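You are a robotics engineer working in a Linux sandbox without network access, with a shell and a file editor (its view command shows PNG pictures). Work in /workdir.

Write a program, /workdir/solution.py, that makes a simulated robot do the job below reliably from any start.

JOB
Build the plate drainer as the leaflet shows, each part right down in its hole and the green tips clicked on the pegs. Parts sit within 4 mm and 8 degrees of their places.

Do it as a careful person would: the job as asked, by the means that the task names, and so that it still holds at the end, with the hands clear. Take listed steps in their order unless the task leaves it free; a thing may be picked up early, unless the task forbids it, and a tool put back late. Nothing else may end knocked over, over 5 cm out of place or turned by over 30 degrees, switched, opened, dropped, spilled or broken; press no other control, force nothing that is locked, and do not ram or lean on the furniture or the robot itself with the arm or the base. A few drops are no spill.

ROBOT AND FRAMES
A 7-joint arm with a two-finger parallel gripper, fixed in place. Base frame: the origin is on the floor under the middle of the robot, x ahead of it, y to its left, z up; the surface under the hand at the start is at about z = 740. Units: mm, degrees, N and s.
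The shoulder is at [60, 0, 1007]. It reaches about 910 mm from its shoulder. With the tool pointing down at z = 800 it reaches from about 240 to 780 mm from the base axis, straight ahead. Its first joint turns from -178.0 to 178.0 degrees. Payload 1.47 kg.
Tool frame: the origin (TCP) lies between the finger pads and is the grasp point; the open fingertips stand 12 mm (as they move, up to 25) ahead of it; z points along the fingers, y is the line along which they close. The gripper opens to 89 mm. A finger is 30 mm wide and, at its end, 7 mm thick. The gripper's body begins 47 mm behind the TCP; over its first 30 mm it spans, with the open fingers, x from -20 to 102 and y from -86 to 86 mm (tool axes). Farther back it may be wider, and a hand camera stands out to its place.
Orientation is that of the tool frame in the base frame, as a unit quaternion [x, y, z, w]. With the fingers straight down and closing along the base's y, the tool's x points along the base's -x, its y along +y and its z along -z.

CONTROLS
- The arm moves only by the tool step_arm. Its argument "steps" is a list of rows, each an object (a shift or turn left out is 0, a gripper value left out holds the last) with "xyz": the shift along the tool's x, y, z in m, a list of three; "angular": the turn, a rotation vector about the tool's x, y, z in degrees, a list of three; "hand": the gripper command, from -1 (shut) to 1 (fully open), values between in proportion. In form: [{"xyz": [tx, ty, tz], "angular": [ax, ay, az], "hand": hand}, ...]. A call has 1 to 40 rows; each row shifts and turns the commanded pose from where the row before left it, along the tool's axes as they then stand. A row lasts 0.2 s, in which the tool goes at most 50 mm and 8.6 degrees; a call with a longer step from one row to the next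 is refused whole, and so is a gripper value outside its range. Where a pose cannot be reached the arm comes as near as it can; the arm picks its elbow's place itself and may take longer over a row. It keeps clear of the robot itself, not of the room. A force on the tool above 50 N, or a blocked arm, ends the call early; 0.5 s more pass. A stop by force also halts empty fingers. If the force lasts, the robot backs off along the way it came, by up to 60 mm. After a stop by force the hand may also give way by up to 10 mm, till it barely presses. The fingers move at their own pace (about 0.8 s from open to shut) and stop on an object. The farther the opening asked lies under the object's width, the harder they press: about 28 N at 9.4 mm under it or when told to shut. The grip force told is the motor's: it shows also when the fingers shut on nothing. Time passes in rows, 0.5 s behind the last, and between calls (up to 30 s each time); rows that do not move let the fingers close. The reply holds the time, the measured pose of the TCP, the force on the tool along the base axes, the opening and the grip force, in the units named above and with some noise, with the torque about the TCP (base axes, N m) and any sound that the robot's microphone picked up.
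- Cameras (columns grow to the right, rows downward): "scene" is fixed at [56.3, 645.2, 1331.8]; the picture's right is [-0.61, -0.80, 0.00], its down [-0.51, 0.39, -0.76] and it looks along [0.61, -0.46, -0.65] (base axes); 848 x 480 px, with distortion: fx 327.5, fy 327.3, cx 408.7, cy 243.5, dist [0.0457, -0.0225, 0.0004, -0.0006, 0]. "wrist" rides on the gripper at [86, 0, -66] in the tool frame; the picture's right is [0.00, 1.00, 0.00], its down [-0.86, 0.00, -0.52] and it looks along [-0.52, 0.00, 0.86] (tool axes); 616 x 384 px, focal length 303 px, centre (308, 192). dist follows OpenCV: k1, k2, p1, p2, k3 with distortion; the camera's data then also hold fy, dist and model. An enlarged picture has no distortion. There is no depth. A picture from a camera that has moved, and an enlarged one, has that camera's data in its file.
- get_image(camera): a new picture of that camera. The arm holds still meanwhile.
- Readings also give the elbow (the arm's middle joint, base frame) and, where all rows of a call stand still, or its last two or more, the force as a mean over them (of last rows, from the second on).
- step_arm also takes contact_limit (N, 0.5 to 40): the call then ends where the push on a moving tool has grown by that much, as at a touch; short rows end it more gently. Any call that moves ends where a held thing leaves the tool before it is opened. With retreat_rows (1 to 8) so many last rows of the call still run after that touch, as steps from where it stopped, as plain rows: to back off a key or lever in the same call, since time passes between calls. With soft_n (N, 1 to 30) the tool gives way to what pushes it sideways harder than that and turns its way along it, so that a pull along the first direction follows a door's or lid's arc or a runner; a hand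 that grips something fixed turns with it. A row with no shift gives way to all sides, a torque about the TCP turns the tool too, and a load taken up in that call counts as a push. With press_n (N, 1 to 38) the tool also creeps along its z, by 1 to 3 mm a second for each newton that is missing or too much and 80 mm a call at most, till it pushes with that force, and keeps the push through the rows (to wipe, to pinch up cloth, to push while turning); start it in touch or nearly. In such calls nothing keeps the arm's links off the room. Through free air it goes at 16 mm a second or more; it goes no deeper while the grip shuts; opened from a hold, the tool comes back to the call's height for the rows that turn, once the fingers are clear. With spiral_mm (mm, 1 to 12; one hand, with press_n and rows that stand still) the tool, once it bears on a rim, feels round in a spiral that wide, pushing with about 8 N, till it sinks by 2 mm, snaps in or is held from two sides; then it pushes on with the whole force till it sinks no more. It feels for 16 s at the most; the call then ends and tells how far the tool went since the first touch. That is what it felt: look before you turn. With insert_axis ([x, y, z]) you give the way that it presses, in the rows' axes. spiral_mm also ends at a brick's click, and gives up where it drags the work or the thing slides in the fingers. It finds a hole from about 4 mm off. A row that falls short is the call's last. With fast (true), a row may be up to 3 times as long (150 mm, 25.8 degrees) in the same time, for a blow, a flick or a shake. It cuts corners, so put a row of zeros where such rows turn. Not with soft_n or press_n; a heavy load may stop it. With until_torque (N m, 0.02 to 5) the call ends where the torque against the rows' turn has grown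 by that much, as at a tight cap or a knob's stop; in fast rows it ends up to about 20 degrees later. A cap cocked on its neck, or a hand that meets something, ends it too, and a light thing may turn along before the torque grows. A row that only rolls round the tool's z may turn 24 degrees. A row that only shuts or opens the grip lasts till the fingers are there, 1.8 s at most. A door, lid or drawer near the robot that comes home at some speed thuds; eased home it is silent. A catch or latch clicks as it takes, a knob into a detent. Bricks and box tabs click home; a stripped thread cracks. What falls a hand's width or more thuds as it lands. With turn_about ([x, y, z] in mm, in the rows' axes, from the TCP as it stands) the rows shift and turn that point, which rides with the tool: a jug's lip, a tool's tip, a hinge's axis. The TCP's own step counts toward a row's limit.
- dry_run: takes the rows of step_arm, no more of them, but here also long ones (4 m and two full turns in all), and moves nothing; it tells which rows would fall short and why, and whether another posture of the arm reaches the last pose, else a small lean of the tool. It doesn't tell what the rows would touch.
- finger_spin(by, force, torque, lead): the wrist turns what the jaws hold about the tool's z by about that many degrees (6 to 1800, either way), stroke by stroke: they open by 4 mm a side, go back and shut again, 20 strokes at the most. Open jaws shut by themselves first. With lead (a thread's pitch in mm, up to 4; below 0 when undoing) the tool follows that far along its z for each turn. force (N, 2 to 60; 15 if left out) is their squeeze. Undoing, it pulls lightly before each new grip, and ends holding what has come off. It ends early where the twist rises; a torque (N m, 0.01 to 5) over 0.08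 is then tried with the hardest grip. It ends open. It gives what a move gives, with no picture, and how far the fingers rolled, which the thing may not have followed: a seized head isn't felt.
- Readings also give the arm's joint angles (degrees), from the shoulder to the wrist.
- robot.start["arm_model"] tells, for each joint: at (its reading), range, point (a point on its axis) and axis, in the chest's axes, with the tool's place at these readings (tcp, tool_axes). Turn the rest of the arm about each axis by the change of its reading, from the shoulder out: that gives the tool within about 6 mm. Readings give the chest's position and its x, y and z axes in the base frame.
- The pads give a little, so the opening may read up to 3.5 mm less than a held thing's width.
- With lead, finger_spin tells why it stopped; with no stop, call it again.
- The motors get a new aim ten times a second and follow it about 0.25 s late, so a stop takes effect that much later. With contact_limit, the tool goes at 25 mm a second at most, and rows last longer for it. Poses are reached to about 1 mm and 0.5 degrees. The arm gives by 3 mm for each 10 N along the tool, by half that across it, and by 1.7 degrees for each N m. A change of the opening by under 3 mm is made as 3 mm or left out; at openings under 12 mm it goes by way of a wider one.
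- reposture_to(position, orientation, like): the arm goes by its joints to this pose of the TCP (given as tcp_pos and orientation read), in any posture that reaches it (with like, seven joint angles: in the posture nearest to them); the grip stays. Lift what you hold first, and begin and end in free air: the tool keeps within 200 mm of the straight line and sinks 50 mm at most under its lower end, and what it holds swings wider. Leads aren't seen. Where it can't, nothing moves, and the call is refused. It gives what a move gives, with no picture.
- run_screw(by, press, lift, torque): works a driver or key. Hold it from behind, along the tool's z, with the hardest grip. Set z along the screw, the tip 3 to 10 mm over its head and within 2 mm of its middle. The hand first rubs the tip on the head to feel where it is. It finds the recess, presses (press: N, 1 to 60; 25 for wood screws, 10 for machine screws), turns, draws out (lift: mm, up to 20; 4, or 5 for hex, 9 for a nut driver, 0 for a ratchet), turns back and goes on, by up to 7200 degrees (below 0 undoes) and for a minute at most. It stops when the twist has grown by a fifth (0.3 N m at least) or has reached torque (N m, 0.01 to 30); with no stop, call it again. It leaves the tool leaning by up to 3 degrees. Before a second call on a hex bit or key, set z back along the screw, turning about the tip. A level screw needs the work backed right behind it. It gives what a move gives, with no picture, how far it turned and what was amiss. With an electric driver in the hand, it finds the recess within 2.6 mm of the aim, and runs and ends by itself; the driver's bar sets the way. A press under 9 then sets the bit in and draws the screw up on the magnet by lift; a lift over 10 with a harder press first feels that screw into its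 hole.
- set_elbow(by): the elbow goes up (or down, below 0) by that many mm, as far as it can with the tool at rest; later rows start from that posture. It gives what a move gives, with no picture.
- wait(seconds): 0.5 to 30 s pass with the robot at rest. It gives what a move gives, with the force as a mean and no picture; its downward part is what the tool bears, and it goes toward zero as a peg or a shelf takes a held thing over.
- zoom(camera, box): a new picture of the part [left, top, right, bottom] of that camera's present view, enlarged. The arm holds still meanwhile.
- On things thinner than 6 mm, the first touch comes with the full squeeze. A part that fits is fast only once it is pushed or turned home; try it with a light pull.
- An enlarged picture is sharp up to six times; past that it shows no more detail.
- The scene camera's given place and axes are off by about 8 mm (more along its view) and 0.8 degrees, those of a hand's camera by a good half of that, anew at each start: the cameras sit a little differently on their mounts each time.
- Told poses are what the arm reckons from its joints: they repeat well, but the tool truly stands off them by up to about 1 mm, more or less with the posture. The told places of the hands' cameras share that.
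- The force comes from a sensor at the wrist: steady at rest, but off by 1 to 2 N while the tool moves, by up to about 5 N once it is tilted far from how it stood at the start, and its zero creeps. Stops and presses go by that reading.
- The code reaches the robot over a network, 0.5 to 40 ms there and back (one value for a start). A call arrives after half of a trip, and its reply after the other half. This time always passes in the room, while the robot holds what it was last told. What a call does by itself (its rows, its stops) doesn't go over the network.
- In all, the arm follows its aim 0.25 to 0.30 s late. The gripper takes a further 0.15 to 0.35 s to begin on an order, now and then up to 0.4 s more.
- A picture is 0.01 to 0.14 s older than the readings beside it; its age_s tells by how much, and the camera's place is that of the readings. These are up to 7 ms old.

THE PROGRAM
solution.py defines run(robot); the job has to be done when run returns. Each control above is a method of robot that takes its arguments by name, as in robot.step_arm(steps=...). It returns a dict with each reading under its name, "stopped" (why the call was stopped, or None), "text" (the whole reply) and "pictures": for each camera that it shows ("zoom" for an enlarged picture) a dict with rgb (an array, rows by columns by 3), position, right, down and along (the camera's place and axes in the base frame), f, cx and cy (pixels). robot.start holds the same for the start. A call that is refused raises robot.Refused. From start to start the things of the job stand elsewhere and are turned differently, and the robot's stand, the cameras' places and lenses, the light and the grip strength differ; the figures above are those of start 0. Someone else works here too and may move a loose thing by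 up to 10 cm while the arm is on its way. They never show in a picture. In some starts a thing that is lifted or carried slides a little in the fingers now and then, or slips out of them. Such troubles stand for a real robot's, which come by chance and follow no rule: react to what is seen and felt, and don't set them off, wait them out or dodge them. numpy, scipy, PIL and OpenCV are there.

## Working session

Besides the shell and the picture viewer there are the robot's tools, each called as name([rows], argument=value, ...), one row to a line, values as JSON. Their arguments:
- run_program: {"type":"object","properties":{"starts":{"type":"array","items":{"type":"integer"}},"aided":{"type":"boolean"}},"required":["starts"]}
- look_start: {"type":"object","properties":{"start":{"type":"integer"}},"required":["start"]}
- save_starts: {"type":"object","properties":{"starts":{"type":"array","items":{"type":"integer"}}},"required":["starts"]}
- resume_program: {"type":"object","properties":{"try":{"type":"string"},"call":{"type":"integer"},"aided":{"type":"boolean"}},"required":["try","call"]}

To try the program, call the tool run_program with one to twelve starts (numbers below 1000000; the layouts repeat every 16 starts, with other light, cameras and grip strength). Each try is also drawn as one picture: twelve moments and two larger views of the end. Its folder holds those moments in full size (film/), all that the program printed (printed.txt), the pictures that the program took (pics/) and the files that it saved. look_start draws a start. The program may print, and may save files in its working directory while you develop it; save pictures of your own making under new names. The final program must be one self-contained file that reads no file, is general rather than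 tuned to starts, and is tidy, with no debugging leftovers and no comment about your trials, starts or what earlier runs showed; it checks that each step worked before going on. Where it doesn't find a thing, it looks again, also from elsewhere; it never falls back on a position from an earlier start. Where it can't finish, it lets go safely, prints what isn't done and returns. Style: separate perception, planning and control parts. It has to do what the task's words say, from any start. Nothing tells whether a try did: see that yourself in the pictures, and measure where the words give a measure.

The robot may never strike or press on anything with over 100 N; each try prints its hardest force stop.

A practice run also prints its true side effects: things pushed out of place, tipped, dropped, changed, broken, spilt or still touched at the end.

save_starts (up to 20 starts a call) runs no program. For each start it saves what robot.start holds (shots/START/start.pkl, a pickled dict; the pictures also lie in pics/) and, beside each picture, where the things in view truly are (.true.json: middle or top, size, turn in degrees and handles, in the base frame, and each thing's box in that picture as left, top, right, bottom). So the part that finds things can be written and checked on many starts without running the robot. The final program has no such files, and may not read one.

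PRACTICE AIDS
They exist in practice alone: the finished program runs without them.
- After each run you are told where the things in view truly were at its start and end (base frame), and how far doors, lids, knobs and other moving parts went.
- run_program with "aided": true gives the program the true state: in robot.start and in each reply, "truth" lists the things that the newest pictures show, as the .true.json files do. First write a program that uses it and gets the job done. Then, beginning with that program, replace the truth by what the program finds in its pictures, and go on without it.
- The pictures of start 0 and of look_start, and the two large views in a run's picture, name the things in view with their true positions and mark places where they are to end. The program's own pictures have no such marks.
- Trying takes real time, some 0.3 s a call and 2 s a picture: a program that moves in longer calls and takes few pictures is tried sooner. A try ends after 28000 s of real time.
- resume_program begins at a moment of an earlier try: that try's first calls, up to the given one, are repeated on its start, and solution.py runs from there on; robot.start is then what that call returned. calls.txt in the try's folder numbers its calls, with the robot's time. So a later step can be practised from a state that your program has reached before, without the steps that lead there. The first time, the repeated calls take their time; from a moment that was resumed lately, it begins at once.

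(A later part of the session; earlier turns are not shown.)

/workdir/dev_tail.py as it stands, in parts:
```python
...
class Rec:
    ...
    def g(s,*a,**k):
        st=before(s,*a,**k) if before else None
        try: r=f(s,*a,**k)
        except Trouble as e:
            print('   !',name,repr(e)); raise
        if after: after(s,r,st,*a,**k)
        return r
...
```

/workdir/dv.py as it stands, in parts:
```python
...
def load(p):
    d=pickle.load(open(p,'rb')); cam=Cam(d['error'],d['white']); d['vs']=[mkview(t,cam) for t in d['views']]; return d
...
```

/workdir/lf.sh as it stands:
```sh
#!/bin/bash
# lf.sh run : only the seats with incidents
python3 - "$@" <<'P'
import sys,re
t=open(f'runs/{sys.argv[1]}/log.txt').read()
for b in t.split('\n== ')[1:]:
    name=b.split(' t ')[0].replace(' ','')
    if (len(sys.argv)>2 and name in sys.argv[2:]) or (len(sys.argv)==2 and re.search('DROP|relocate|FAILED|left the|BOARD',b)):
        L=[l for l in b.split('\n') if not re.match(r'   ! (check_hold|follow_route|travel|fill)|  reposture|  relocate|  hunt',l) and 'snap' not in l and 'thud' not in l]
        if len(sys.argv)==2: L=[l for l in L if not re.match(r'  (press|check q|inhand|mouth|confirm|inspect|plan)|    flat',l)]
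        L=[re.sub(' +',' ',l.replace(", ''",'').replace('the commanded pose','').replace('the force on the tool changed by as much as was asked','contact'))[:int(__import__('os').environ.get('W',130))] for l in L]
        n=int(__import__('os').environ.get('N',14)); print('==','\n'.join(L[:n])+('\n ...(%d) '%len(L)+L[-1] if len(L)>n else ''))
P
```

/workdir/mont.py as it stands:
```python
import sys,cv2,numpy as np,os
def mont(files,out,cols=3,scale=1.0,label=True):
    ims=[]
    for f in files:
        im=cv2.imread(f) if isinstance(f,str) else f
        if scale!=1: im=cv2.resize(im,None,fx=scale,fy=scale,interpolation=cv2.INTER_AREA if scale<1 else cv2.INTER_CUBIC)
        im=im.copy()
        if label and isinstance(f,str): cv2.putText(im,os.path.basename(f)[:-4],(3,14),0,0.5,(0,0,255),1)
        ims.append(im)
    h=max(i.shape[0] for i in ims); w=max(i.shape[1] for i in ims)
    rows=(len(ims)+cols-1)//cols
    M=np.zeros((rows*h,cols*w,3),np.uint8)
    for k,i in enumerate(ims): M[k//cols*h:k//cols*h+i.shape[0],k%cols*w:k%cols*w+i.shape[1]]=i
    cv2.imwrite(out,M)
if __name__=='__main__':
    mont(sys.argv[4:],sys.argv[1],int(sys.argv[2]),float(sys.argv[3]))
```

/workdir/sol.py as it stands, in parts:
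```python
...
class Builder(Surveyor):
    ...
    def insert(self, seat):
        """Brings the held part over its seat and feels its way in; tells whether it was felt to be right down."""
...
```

View /workdir/tmp/m.png

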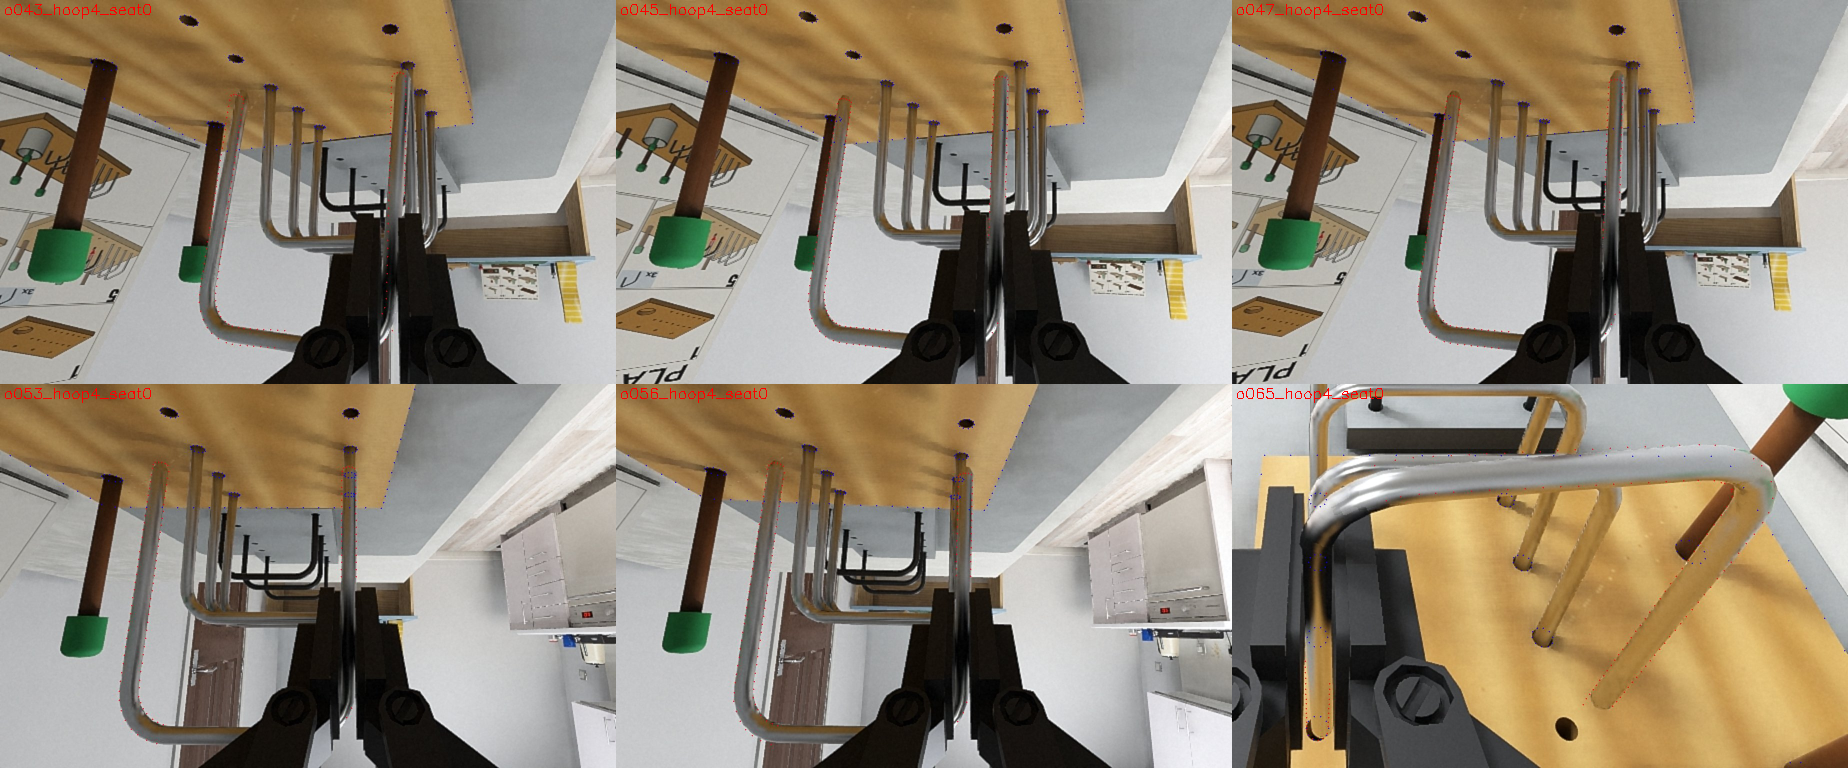

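```bash
cd /workdir && python3 - <<'P'
import pickle,glob,numpy as np
for f in sorted(glob.glob('runs/01[4-8]_*/trace.pkl')+glob.glob('runs/02[2-3]_*/trace.pkl')):
    T=pickle.load(open(f,'rb')); g=None
    for e in T:
        n,s,k,r=e
        st=k.get('steps',[{}])
        if len(st)==1 and st[0].get('hand')==-1 and r['width']>3: g=r
        if r['stopped'] and 'left the' in str(r['stopped']) and g: print(f[5:-10],s,'dt %.1f'%(r['t']-g['t']),np.round(np.array(r['tcp_pos'])-g['tcp_pos']),str(r['stopped'])[:20],r.get('heard'))
P
python3 - <<'P'
import os; os.chdir('/workdir')
import sys; sys.path.insert(0,'.')
from dv import *
fs=sorted(glob.glob('runs/023_start37/*hoop4_inspect?.jpg'))+sorted(glob.glob('runs/023_start41/*hoop5_inspect?.jpg'))[-2:]+sorted(glob.glob('runs/023_start38/*hoop4_inspect?.jpg'))[:2]
os.system('python3 mont.py tmp/m.png 3 0.5 '+' '.join(fs))
P
N=30 W=190 ./lf.sh 023_start41 hoop5 | grep -v 'press\|check'| head -24
```

```text
018_start15 hoop 7 dt 2.5 [ 1. -0. 62.] stopped in row 1: th thud
018_start4 tip 1 dt 3.1 [-21. 214.  96.] stopped in row 6: th None
018_start4 hoop 6 dt 1.3 [ 0.  0. 30.] stopped in row 4: th None
022_start18 hoop 4 dt 1.8 [-1.  2. 31.] stopped in row 3: th None
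022_start18 hoop 5 dt 1.2 [-1.  0. 30.] stopped in row 3: th None
023_start37 hoop 2 dt 1.3 [-0.  5. 30.] stopped in row 3: th None
023_start37 hoop 3 dt 1.3 [ 0.  4. 30.] stopped in row 4: th None
023_start38 hoop 4 dt 1.4 [-3.  3. 30.] stopped in row 3: th thud
023_start38 hoop 4 dt 12.4 [ 488. -566.   24.] stopped in row 2: th None
023_start41 hoop 5 dt 2.9 [ -0.   1. 151.] stopped in row 3: th None
== hoop 5 t 486.9 # 321
 plan 3.6 lean 10 twist 141 grasp 27 stop None cpu 1.1
 plan 0.0 lean 20 twist -43 grasp 1 stop None cpu 0.1
 confirm q 0.89 moved [ 0.28 0.22 -0.13] tilt 0.2
 #329 500.8 ['stopped in row 3: the held thing left the tool; is now the measured one'] [86.3, 678.0, 988.4] [0.7, 0.6, 0.1] 0.0
 ! try_travel Lost('the low hoop was lost')
 flat [(0.77, -11, 377, 10, 1, 'X'), (0.47, -12, 333, -23, 92), (0.46, -12, 327, -23, 87)] askew [(0.86, -12, 318, -9, 90), (0.86, -12, 318, -9, 90), (0.86, -12, 318, -9, 90)]
 inspect 0.75 flat [(0.5, -14, 319, -23, 87)] askew [(0.75, -11, 318, -11, 90)] [-0.01 1. 0. ]
 -> low hoop [-11. 318. -11.] 90 missing 0
 no plan
 plan 3.6 lean 10 twist 141 grasp 27 stop None cpu 1.2
 plan 0.0 lean 20 twist -48 grasp 1 stop None cpu 0.1
 confirm q 0.90 moved [-0.14 0.16 -0.06] tilt 0.4
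 inhand q 0.86 foot [-3.21 -1.62 -0.39] rot [ 1.21 -1.49 0.08] w 5.8
 mouth q 0.76 [ 0.22 -0.28 0.05] tilt 0.0
 inhand q 0.89 foot [ 1.94 1.2 -0.02] rot [-0.2 0.54 0.13] w 5.8
 mouth q 0.76 [ 0.34 -0.23 0.13] tilt 0.0
```

View /workdir/tmp/m.png

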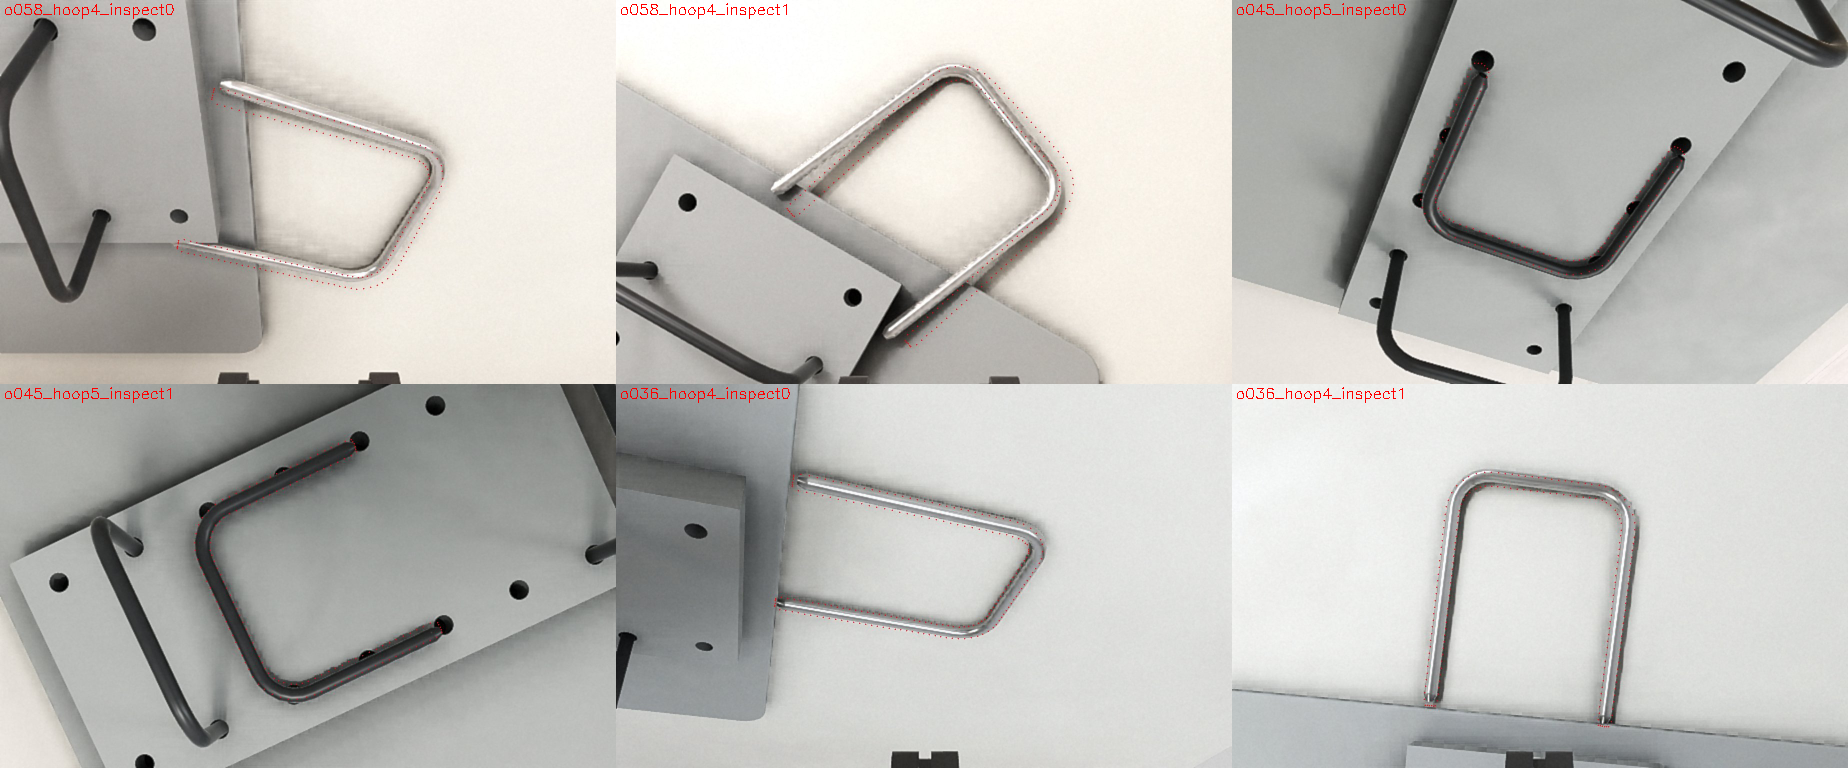

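```bash
cd /workdir && wc -l src/*.py && cat src/10_geometry.py src/20_kit.py
```

```text
   209 src/10_geometry.py
   255 src/20_kit.py
   542 src/30_perception.py
   386 src/40_planning.py
   176 src/50_control.py
   194 src/60_job.py
   307 src/70_build.py
  2069 total
"""Builds the plate drainer: pegs, green tips, tall hoops, low hoops, pot, drain insert.

Lengths are mm, angles degrees. A pose is a 4 x 4 matrix in the base frame; most
helpers also take stacks of poses.
"""
from contextlib import suppress
from copy import copy
from itertools import combinations

import cv2
import numpy as np
from scipy.ndimage import gaussian_filter1d
from scipy.optimize import least_squares
from scipy.spatial.transform import Rotation

# =============================================================================
# Geometry
# =============================================================================

X, Y, Z = np.eye(3)
NOWHERE = np.zeros(3)


class Trouble(Exception):
    """A step that could not be done."""


def length(vectors):
    return np.sqrt((np.asarray(vectors) ** 2).sum(-1))


def unit(vectors):
    return vectors / (length(vectors)[..., None] + 1e-12)


def wrap(angle):
    return (angle + 180.0) % 360.0 - 180.0


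def angle_between(a, b):
    return np.degrees(np.arccos(np.clip((unit(a) * unit(b)).sum(-1), -1, 1)))


def heading(vectors):
    return np.degrees(np.arctan2(vectors[..., 1], vectors[..., 0]))


def shift(offsets):
    offsets = np.asarray(offsets, float)
    poses = np.tile(np.eye(4), offsets.shape[:-1] + (1, 1))
    poses[..., :3, 3] = offsets
    return poses


def turn(axis, angles=1.0):
    """Turns by rotation vectors, or about one axis by each of the angles."""
    vectors = np.asarray(angles, float)[..., None] * np.asarray(axis, float)
    poses = shift(np.zeros(vectors.shape))
    matrices = Rotation.from_rotvec(vectors.reshape(-1, 3), degrees=True).as_matrix()
    poses[..., :3, :3] = matrices.reshape(vectors.shape + (3,))
    return poses


def turn_of(poses):
    vectors = Rotation.from_matrix(poses[..., :3, :3].reshape(-1, 3, 3)).as_rotvec(degrees=True)
    return vectors.reshape(poses.shape[:-2] + (3,))


def swing(a, b):
    """Rotation vector of the smallest turn from direction a to direction b."""
    return unit(np.cross(a, b)) * angle_between(a, b)[..., None]


def pose_from(axes, position):
    left, _, right = np.linalg.svd(np.array(axes, float).T)
    pose = shift(position)
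    pose[:3, :3] = left @ right
    return pose


def inverse(poses):
    return np.linalg.inv(poses)


def place(poses, points):
    """Points given in the poses' own frames, in the outer frame."""
    points = np.asarray(points, float)
    if points.ndim == 1:
        return poses[..., :3, :3] @ points + poses[..., :3, 3]
    return points @ np.swapaxes(poses[..., :3, :3], -1, -2) + poses[..., None, :3, 3]


def origin(poses):
    return poses[..., :3, 3]


def axis_z(poses):
    return poses[..., :3, 2]


def lattice(*values):
    """Every combination of the values, one to a row."""
    return np.stack(np.meshgrid(*values, indexing="ij"), -1).reshape(-1, len(values)).astype(float)


def span(first, last, step):
    return np.linspace(first, last, int(np.ceil(abs(last - first) / step)) + 1)


def variants(pose, frame, x=(0,), y=(0,), z=(0,), about_x=(0,), about_y=(0,)):
    """The pose under every combination of these shifts and turns in the frame."""
    moves = lattice(x, y, z, about_x, about_y, [0])
    return frame @ shift(moves[:, :3]) @ turn(moves[:, 3:]) @ inverse(frame) @ pose


def along(corners, step):
    """Evenly spread points on a line through the corners, with their directions and spacing."""
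    corners = np.asarray(corners, float)
    way = np.r_[0, np.cumsum(length(np.diff(corners, axis=0)))]
    count = max(1, round(way[-1] / step))
    marks = (np.arange(count) + 0.5) * way[-1] / count
    points = np.column_stack([np.interp(marks, way, column) for column in corners.T])
    directions = unit(np.diff(corners, axis=0))[np.searchsorted(way, marks) - 1]
    return points, directions, way[-1] / count


def circle(radius, height, count, centre=(0, 0)):
    angles = np.radians(np.arange(count) * 360.0 / count)
    return np.column_stack([centre[0] + radius * np.cos(angles), centre[1] + radius * np.sin(angles),
                            np.full(count, height)])


def box_distance(points, low, high):
    """Signed distance of points from an axis-parallel box."""
    out = np.maximum(low - points, points - high)
    return length(np.maximum(out, 0)) + np.minimum(out.max(-1), 0)


class Outline:
    """The lines along which a thing shows edges, as samples in its own frame.

    A sample is a point of a centre line, its direction and the radius of the rounding
    about it. The edge lies where the line of sight grazes that rounding. It counts while
    its outward normal lies within two bounds and its face is turned to the camera.
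    """

    def __init__(self, table=np.zeros((0, 17))):
        self.table = table
        self.point, self.direction, self.bound_a, self.bound_b, self.face = (
            table[:, 3 * i:3 * i + 3] for i in range(5))
        self.radius, self.weight = table[:, 15], table[:, 16]

    def __add__(self, other):
        return Outline(np.vstack([self.table, other.table]))

    @classmethod
    def of(cls, points, directions, weight, radius=0.0, bounds=(NOWHERE, NOWHERE), face=NOWHERE):
        vectors = [np.broadcast_to(v, points.shape) for v in (points, directions, *bounds, face)]
        return cls(np.column_stack(vectors + [np.full(len(points), v) for v in (radius, weight)]))

    @classmethod
    def rod(cls, corners, radius, step):
        points, directions, spacing = along(corners, step)
        return cls.of(points, directions, spacing, radius) + cls.of(points, -directions, spacing, radius)

    @classmethod
    def rim(cls, radius, height, way, count, rounding=0.0):
        """The end of a turned part, as far as it is on the silhouette; way is Z or -Z."""
        points = circle(radius - rounding, height - way[2] * rounding, count)
        outward = circle(1, 0, count)
        sides = [cls.of(points, sign * np.cross(Z, outward), 2 * np.pi * radius / count, rounding,
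                        (outward, way)) for sign in (1, -1)]
        return sides[0] + sides[1]

    @classmethod
    def ring(cls, radius, height, face, count, centre=(0, 0)):
        """A sharp round edge on a flat face."""
        return cls.of(circle(radius, height, count, centre), np.cross(Z, circle(1, 0, count)),
                      2 * np.pi * radius / count, face=face)

    @classmethod
    def rectangle(cls, low, high, step):
        """Sharp straight edges on the face z = 0."""
        corners = [(x, y, 0) for x, y in (low, (high[0], low[1]), high, (low[0], high[1]), low)]
        return cls.of(*along(corners, step), face=Z)

    def moved(self, pose):
        vectors = [v @ pose[:3, :3].T for v in (self.direction, self.bound_a, self.bound_b, self.face)]
        return Outline(np.column_stack([place(pose, self.point), *vectors, self.radius, self.weight]))

    def thinned(self, count):
        share = max(1.0, len(self.table) / count)
        table = self.table[np.arange(0, len(self.table) - 0.5, share).astype(int)].copy()
        table[:, 16] *= share
        return Outline(table)

    def seen_from(self, eyes):
        """Edge points, their outward normals and their visible lengths (0 where unseen)."""
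        sight = self.point - eyes[..., None, :]
        normals = np.cross(self.direction, sight)
        aside = length(normals) + 1e-9
        normals /= aside[..., None]
        seen = (((normals * self.bound_a).sum(-1) >= 0) & ((normals * self.bound_b).sum(-1) >= 0)
                & ((sight * self.face).sum(-1) <= 0) & (aside > 1.1 * self.radius))
        grazed = self.radius / np.sqrt(np.maximum(1 - (self.radius / aside) ** 2, 0.1))
        points = self.point + grazed[..., None] * normals
        return points, normals, seen * self.weight * aside / length(sight)


# =============================================================================
# The kit and the hand: sizes and shapes
# =============================================================================

TABLE_GUESS = 740.0
BOARD_HALF = np.array([105.0, 170.0])
BOARD_THICKNESS = 26.0
# The part of the table round the board in which the hand may work; walls stand beyond.
WORK_LOW, WORK_HIGH = np.array([-260.0, -720.0]), np.array([500.0, 720.0])
MAT_HALF = np.array([165.0, 440.0])
MAT_THICKNESS = 10.0
HOLE_DEPTH = 18.5
HOOP_HALF = 40.0
HOLDER_HEIGHT = 16.0
RACK_PITCH = 33.0
LEAFLET_HALF, LEAFLET_HEIGHT, LEAFLET_SLOPE = 210.0, 297.0, 60.0

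# Seats in the board's frame: origin amid its top, x toward the peg row, y away from the recess.
PEG_SEATS = [(68.0, y) for y in (-120.0, -40.0, 40.0, 120.0)]
HOOP_SEATS = [(-40.0, 145.0 - 30.0 * i) for i in range(7)]
POT_SEAT = (-40.0, -115.0)
HOOP_HOLES = [(x + side * HOOP_HALF, y) for x, y in HOOP_SEATS for side in (-1, 1)]
HOLES = np.array([(x, y, 0.0) for x, y in HOOP_HOLES + PEG_SEATS])

DOWN = turn(X, 180.0)
CAMERA_IN_TOOL = pose_from([(0, 1, 0), (-0.856, 0, -0.517), (-0.517, 0, 0.856)], (86.5, 0, -66.7))
WIDEST = 88.8
PAD_HALF = 15.0


def fingertip(opening):
    """How far the fingertips stand ahead of the TCP; the fingers swing on 55 mm links."""
    return np.sqrt(55.0 ** 2 - (opening / 2 - 8.2) ** 2) - 29.4


def finger_boxes(opening):
    """Pads first, then the bars and links behind them, as (low, high) corners in the tool frame."""
    gap, tip = opening / 2, fingertip(opening)
    boxes = []
    for half, inner, outer, back, front in ((PAD_HALF, gap, gap + 7, 42, 0), (9, gap + 7, gap + 14.5, 40, 11),
                                            (15, gap, gap + 18, 58, 36), (15, gap, gap + 35, 66, 52),
                                            (12, 0, gap + 55, 105, 62)):
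        boxes += [((-half, inner, tip - back), (half, outer, tip - front)),
                  ((-half, -outer, tip - back), (half, -inner, tip - front))]
    return np.array(boxes, float)


BODY_BOXES = np.array([((-27, -58, -100), (27, 58, -47)), ((-40, -58, -170), (40, 58, -100)),
                       ((66, -16, -90), (108, 16, -46)), ((30, -8, -145), (85, 8, -75)),
                       ((-68, -25, -160), (-35, 25, -90)), ((-50, -50, -290), (50, 50, -170))], float)


class Grasp:
    """A way to hold a part: the tool's pose in the part's frame, the width held and the opening
    with which the fingers come and go. The pads bear about a point on a rod of the part."""

    def __init__(self, pose, width, opening, cost=0.0, point=NOWHERE, rod=Z):
        self.pose, self.width, self.opening, self.cost = pose, width, opening, cost
        self.point, self.rod = point, rod


def end_grasps(level, width, opening, sideways=(0,), cost=0.0):
    """Hold something round along z from above, with the fingertips down to level."""
    return [Grasp(shift(level * Z) @ DOWN @ turn(Y, tilt) @ shift((aside, 0, -fingertip(width))), width, opening,
                  cost + abs(tilt) / 30 + abs(aside) / 10, (level + 10) * Z)
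            for tilt, aside in lattice((0, -15, 15, -30, 30), sideways)]


def side_grasps(level, width, opening, depth, cost=0.0, tilts=(45, 60, 75, 90, 105, 120, 135, 150)):
    """Hold something round along z about level, the pads' leading corner depth past its axis.
    The tool is tilted from the z axis, with its camera to either side."""
    grasps = []
    for tilt, flip in lattice(tilts, (0, 180)):
        sin, cos = np.sin(np.radians(tilt)), np.cos(np.radians(tilt))
        # The axis crosses the pad from its leading side edge to its end, or to its other side edge.
        start = depth * cos / sin
        end = -np.copysign(min(depth * sin / max(abs(cos), 1e-6), 2 * PAD_HALF / sin - abs(start)), cos)
        corner = np.array([-depth, 0, level - (start + end) / 2])
        pad_end = corner + np.copysign(PAD_HALF, cos) * np.array([cos, 0, -sin])
        pose = shift(pad_end) @ DOWN @ turn(Y, -tilt) @ turn(Z, flip) @ shift((0, 0, -fingertip(width)))
        grasps.append(Grasp(pose, width, opening, cost + tilt / 30, level * Z))
    return grasps


def hoop_grasps(height, wire):
    """By the bar, best rolled so that the camera sees both feet; else by a leg, which for a flat hoop has
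    to do with the very ends of the fingers."""
    grasps, bar = [], (height - wire / 2) * Z
    for roll, cost in ((10, 2.5), (20, 0.0), (32, 0.5), (45, 1.2), (60, 5.0), (90, 7.0), (120, 7.0), (150, 7.0)):
        for side, pitch in lattice((-1, 1), (-30, -15, 0, 15, 30) if roll < 50 else (-25, 0, 25)):
            pose = shift(bar) @ DOWN @ turn(X, side * roll) @ turn(Y, pitch) @ shift((9.0 - fingertip(wire)) * Z)
            grasps.append(Grasp(pose, wire, wire + 12, cost + abs(pitch) / 20, bar, X))
    for level, depth, cost in ((height - 30, wire / 2 - 0.8, 3.0), (height - 35, 8.0, 2.5), (16, 8.0, 5.0)):
        for side in (-1, 1):
            leg = shift(side * HOOP_HALF * X)
            grasps += [Grasp(leg @ turn(Z, 90.0) @ grasp.pose, wire, grasp.opening, grasp.cost, place(leg, grasp.point))
                       for grasp in side_grasps(level, wire, wire + 14, depth, cost)]
    return grasps


def balls_along(corners, radius):
    points = along(corners, radius * 1.5)[0]
    return np.column_stack([points, np.full(len(points), radius)])


def balls_round(radius, height, size):
    points = circle(radius - size, height, int(4 * radius / size))
    return np.column_stack([points, np.full(len(points), size)])


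class Bore:
    """The hollow at one end of a part. At the inner radius it is darker than at the outer, by over the gloom."""

    def __init__(self, end, inner, outer, gloom):
        self.end, self.inner, self.outer, self.gloom = end, inner, outer, gloom


class Kind:
    """A kind of thing. A part's frame has z up and its origin under the part as it stands.

    Its outline is for seeing it and its balls for keeping clear of it. The marks are heights on
    its axis at which it has its colour; its stances are the ways it can rest on a level top. Its
    shank holds points along a straight stretch of it, which runs along z. For tight places, each
    grasp is also there with a narrow opening.
    """

    def __init__(self, name, outline, height=0.0, balls=None, grasps=(), lying=None, colour=None, marks=(),
                 spins=np.arange(0, 360, 15), feet=((0, 0, 0),), shank=(), bore=None):
        self.name, self.outline, self.height, self.balls = name, outline, height, balls
        self.colour, self.marks, self.bore = colour, np.outer(marks, Z), bore
        self.spins, self.feet = turn(Z, spins), np.array(feet, float)
        self.round, self.shank = len(spins) > 2, np.reshape(shank, (-1, 3))
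        self.rough, self.wire, self.loose = outline.thinned(90), 0.0, self
        self.middle = np.array([0, 0, height / 2])
        self.size = length(outline.point - self.middle).max()
        self.standing, self.inverted = np.eye(4), shift(height * Z) @ DOWN
        self.lying = None if lying is None else lying @ shift(-self.middle)
        grasps = list(filter(self.fits_hand, grasps))
        grasps += [Grasp(grasp.pose, grasp.width, grasp.width + 6, grasp.cost + 4, grasp.point, grasp.rod)
                   for grasp in grasps]
        self.grasps = sorted(grasps, key=lambda grasp: grasp.cost)

    def of_wire(self, corners, radius):
        """Shiny wire shows no clear edges against the mat, so a loose one is looked for by its centre line."""
        self.loose = loose = copy(self)
        loose.outline = loose.rough = Outline.of(*along(corners, 4.0))
        loose.wire = radius
        return self

    def fits_hand(self, grasp):
        centres = place(inverse(grasp.pose), self.balls[:, :3])
        return all((box_distance(centres, low, high) > self.balls[:, 3] + margin).all()
                   for boxes, margin in ((BODY_BOXES, 4.0), (finger_boxes(grasp.width), -0.8))
                   for low, high in boxes)


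def make_peg(radius=5.0, height=115.0):
    outline = (Outline.rod([(0, 0, 3), (0, 0, height - 3)], radius, 3.0)
               + Outline.rim(radius - 0.3, height, Z, 24, 2.0) + Outline.rim(radius - 0.3, 0, -Z, 24, 2.0))
    grasps = end_grasps(height - 28, 2 * radius, 28.0)
    for level, cost in ((height - 25, 0.0), (height / 2, 3.0), (height - 9, 5.0)):
        grasps += side_grasps(level, 2 * radius, 28.0, radius - 1.0, cost)
    return Kind("peg", outline, height, balls_along([(0, 0, 1), (0, 0, height - 1)], radius), grasps,
                shift((0, 0, radius)) @ turn(Y, 90.0), "brown", (35, 70, 105),
                shank=lattice([0], [0], span(15, height / 2, 5)))


def make_tip(radius=9.5, height=21.8, rounding=5.5):
    outline = (Outline.rod([(0, 0, 1), (0, 0, height - rounding)], radius, 1.5)
               + Outline.rim(radius, height, Z, 32, rounding) + Outline.rim(radius, 0, -Z, 32, 1.0))
    balls = np.vstack([[(0, 0, height - radius, radius)], balls_round(radius, 2.5, 2.5)])
    grasps = (end_grasps(5.0, 2 * radius, 36.0, (0, -7, 7, -11, 11)) + end_grasps(11.5, 2 * radius, 36.0, cost=3.0)
              + side_grasps(9.0, 2 * radius, 36.0, radius - 2.0))
    for level in (-5.0, 2.0, 16.0, 22.0):
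        grasps += side_grasps(level, 2 * radius, 36.0, radius - 2.0, 4.0, tilts=[90])
    return Kind("tip", outline, height, balls, grasps, shift((0, 0, radius)) @ turn(Y, 90.0), "green", (6, 15),
                bore=Bore(0.0, 2.0, 7.5, 0.4))


def make_hoop(name, height, radius=3.0, bend=16.5):
    quarter = np.radians(np.linspace(0, 90, 7))
    corner = np.column_stack([HOOP_HALF - bend + bend * np.cos(quarter), 0 * quarter,
                              height - radius - bend + bend * np.sin(quarter)])
    half = np.vstack([[(HOOP_HALF, 0, 1.0)], corner])
    wire = np.vstack([half, half[::-1] * (-1, 1, 1)])
    outline, feet = Outline.rod(wire, radius, 3.0), [(-HOOP_HALF, 0, 0), (HOOP_HALF, 0, 0)]
    for foot in feet:
        outline += Outline.rim(radius, 0, -Z, 12, 1.0).moved(shift(foot))
    return Kind(name, outline, height, balls_along(wire, radius), hoop_grasps(height, 2 * radius),
                shift((0, 0, radius)) @ turn(X, 90.0), spins=(0, 180), feet=feet,
                shank=lattice([HOOP_HALF], [0], span(10, height - 28, 6))).of_wire(wire, radius)


def make_pot(radius=29.0, height=95.0, wall=3.0):
    outline = (Outline.rod([(0, 0, 3), (0, 0, height)], radius, 4.0) + Outline.rim(radius, 0, -Z, 40, 2.5)
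               + Outline.rim(radius, height, Z, 40) + Outline.ring(radius - wall, height, Z, 32))
    balls = [balls_round(radius, level, 3.0) for level in (3.0, height - 3)]
    balls += [balls_round(radius, level, 5.0) for level in span(14, height - 14, 12)]
    grasps = (end_grasps(height - 32, 2 * radius, 82.0) + side_grasps(height - 25, 2 * radius, 82.0, 14.0)
              + side_grasps(28.0, 2 * radius, 82.0, 14.0, cost=2.0))
    return Kind("pot", outline, height, np.vstack(balls), grasps, shift((0, 0, radius)) @ turn(Y, 90.0),
                bore=Bore(height, radius - wall - 5, radius - wall / 2, 0.15))


def make_insert(radius=24.5, height=118.0, stem=3.5, knob=8.0, neck=98.0, disc=3.0):
    outline = (Outline.rim(radius, 0, -Z, 40) + Outline.rim(radius, disc, Z, 40)
               + Outline.rod([(0, 0, 25), (0, 0, neck - 5)], stem, 4.0) + Outline.rim(knob, neck, -Z, 20, 2.0)
               + Outline.rod([(0, 0, neck + 2), (0, 0, height - 3)], knob, 3.0)
               + Outline.rim(knob, height, Z, 20, 3.0))
    balls = np.vstack([balls_round(radius, 3.0, 3.0), balls_along([(0, 0, 3), (0, 0, neck)], stem),
                       [(0, 0, neck + knob, knob), (0, 0, height - knob, knob)]])
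    grasps = (end_grasps(neck + 2, 2 * knob, 40.0) + side_grasps(height - 10, 2 * knob, 40.0, knob - 2.0)
              + side_grasps(50.0, 2 * stem, 32.0, 9.0, cost=2.0))
    droop = np.degrees(np.arcsin((radius - knob) / (height - 5)))
    return Kind("insert", outline, height, balls, grasps,
                shift((0, 0, (radius + knob) / 2 - 0.3)) @ turn(Y, 90.0 + droop), "green", (2, height - 10),
                shank=lattice([0], [0], span(20, neck - 10, 6)))


def make_board():
    outline = Outline.rectangle(-BOARD_HALF, BOARD_HALF, 12.0) + Outline.ring(29.3, 0, Z, 24, POT_SEAT)
    for centres, radius in ((HOOP_HOLES, 3.6), (PEG_SEATS, 5.4)):
        for centre in centres:
            outline += Outline.ring(radius, 0, Z, 10, centre)
    return Kind("board", outline)


PEG, TIP, POT, INSERT = make_peg(), make_tip(), make_pot(), make_insert()
TALL_HOOP, LOW_HOOP = make_hoop("tall hoop", 108.0), make_hoop("low hoop", 76.0)
KIT = {PEG: 4, INSERT: 1, POT: 1, TIP: 4, TALL_HOOP: 4, LOW_HOOP: 3}
HELD_UPRIGHT = (PEG, TALL_HOOP, LOW_HOOP)
BOARD = make_board()
SHANK = Kind("shank", Outline.rod([(0, 0, -15), (0, 0, 15)], 3.0, 3.0))
MAT = Kind("mat", Outline.rectangle(-MAT_HALF, MAT_HALF, 20.0))
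LEAFLET = Kind("leaflet", Outline.rectangle((-LEAFLET_HALF, 0), (LEAFLET_HALF, LEAFLET_HEIGHT), 15.0))


class Seat:
    """A place for a part. Its mouth lies on the board or on the part in the host seat, and the
    part goes in by depth."""

    def __init__(self, name, kind, mouth, depth=HOLE_DEPTH, host=None):
        self.name, self.kind, self.mouth, self.depth, self.host = name, kind, mouth, depth, host
        self.part = None


def leaflet_steps():
    """The seats, in the leaflet's order."""
    pegs = [Seat(f"peg {i + 1}", PEG, (*spot, 0)) for i, spot in enumerate(PEG_SEATS[::-1])]
    tips = [Seat(f"tip {i + 1}", TIP, (0, 0, PEG.height), 12.5, peg) for i, peg in enumerate(pegs)]
    hoops = [Seat(f"hoop {i + 1}", TALL_HOOP if i < 4 else LOW_HOOP, (*spot, 0)) for i, spot in enumerate(HOOP_SEATS)]
    pot = Seat("pot", POT, (*POT_SEAT, 0))
    return pegs + tips + hoops + [pot, Seat("insert", INSERT, (0, 0, POT.height), 89.0, pot)]
```

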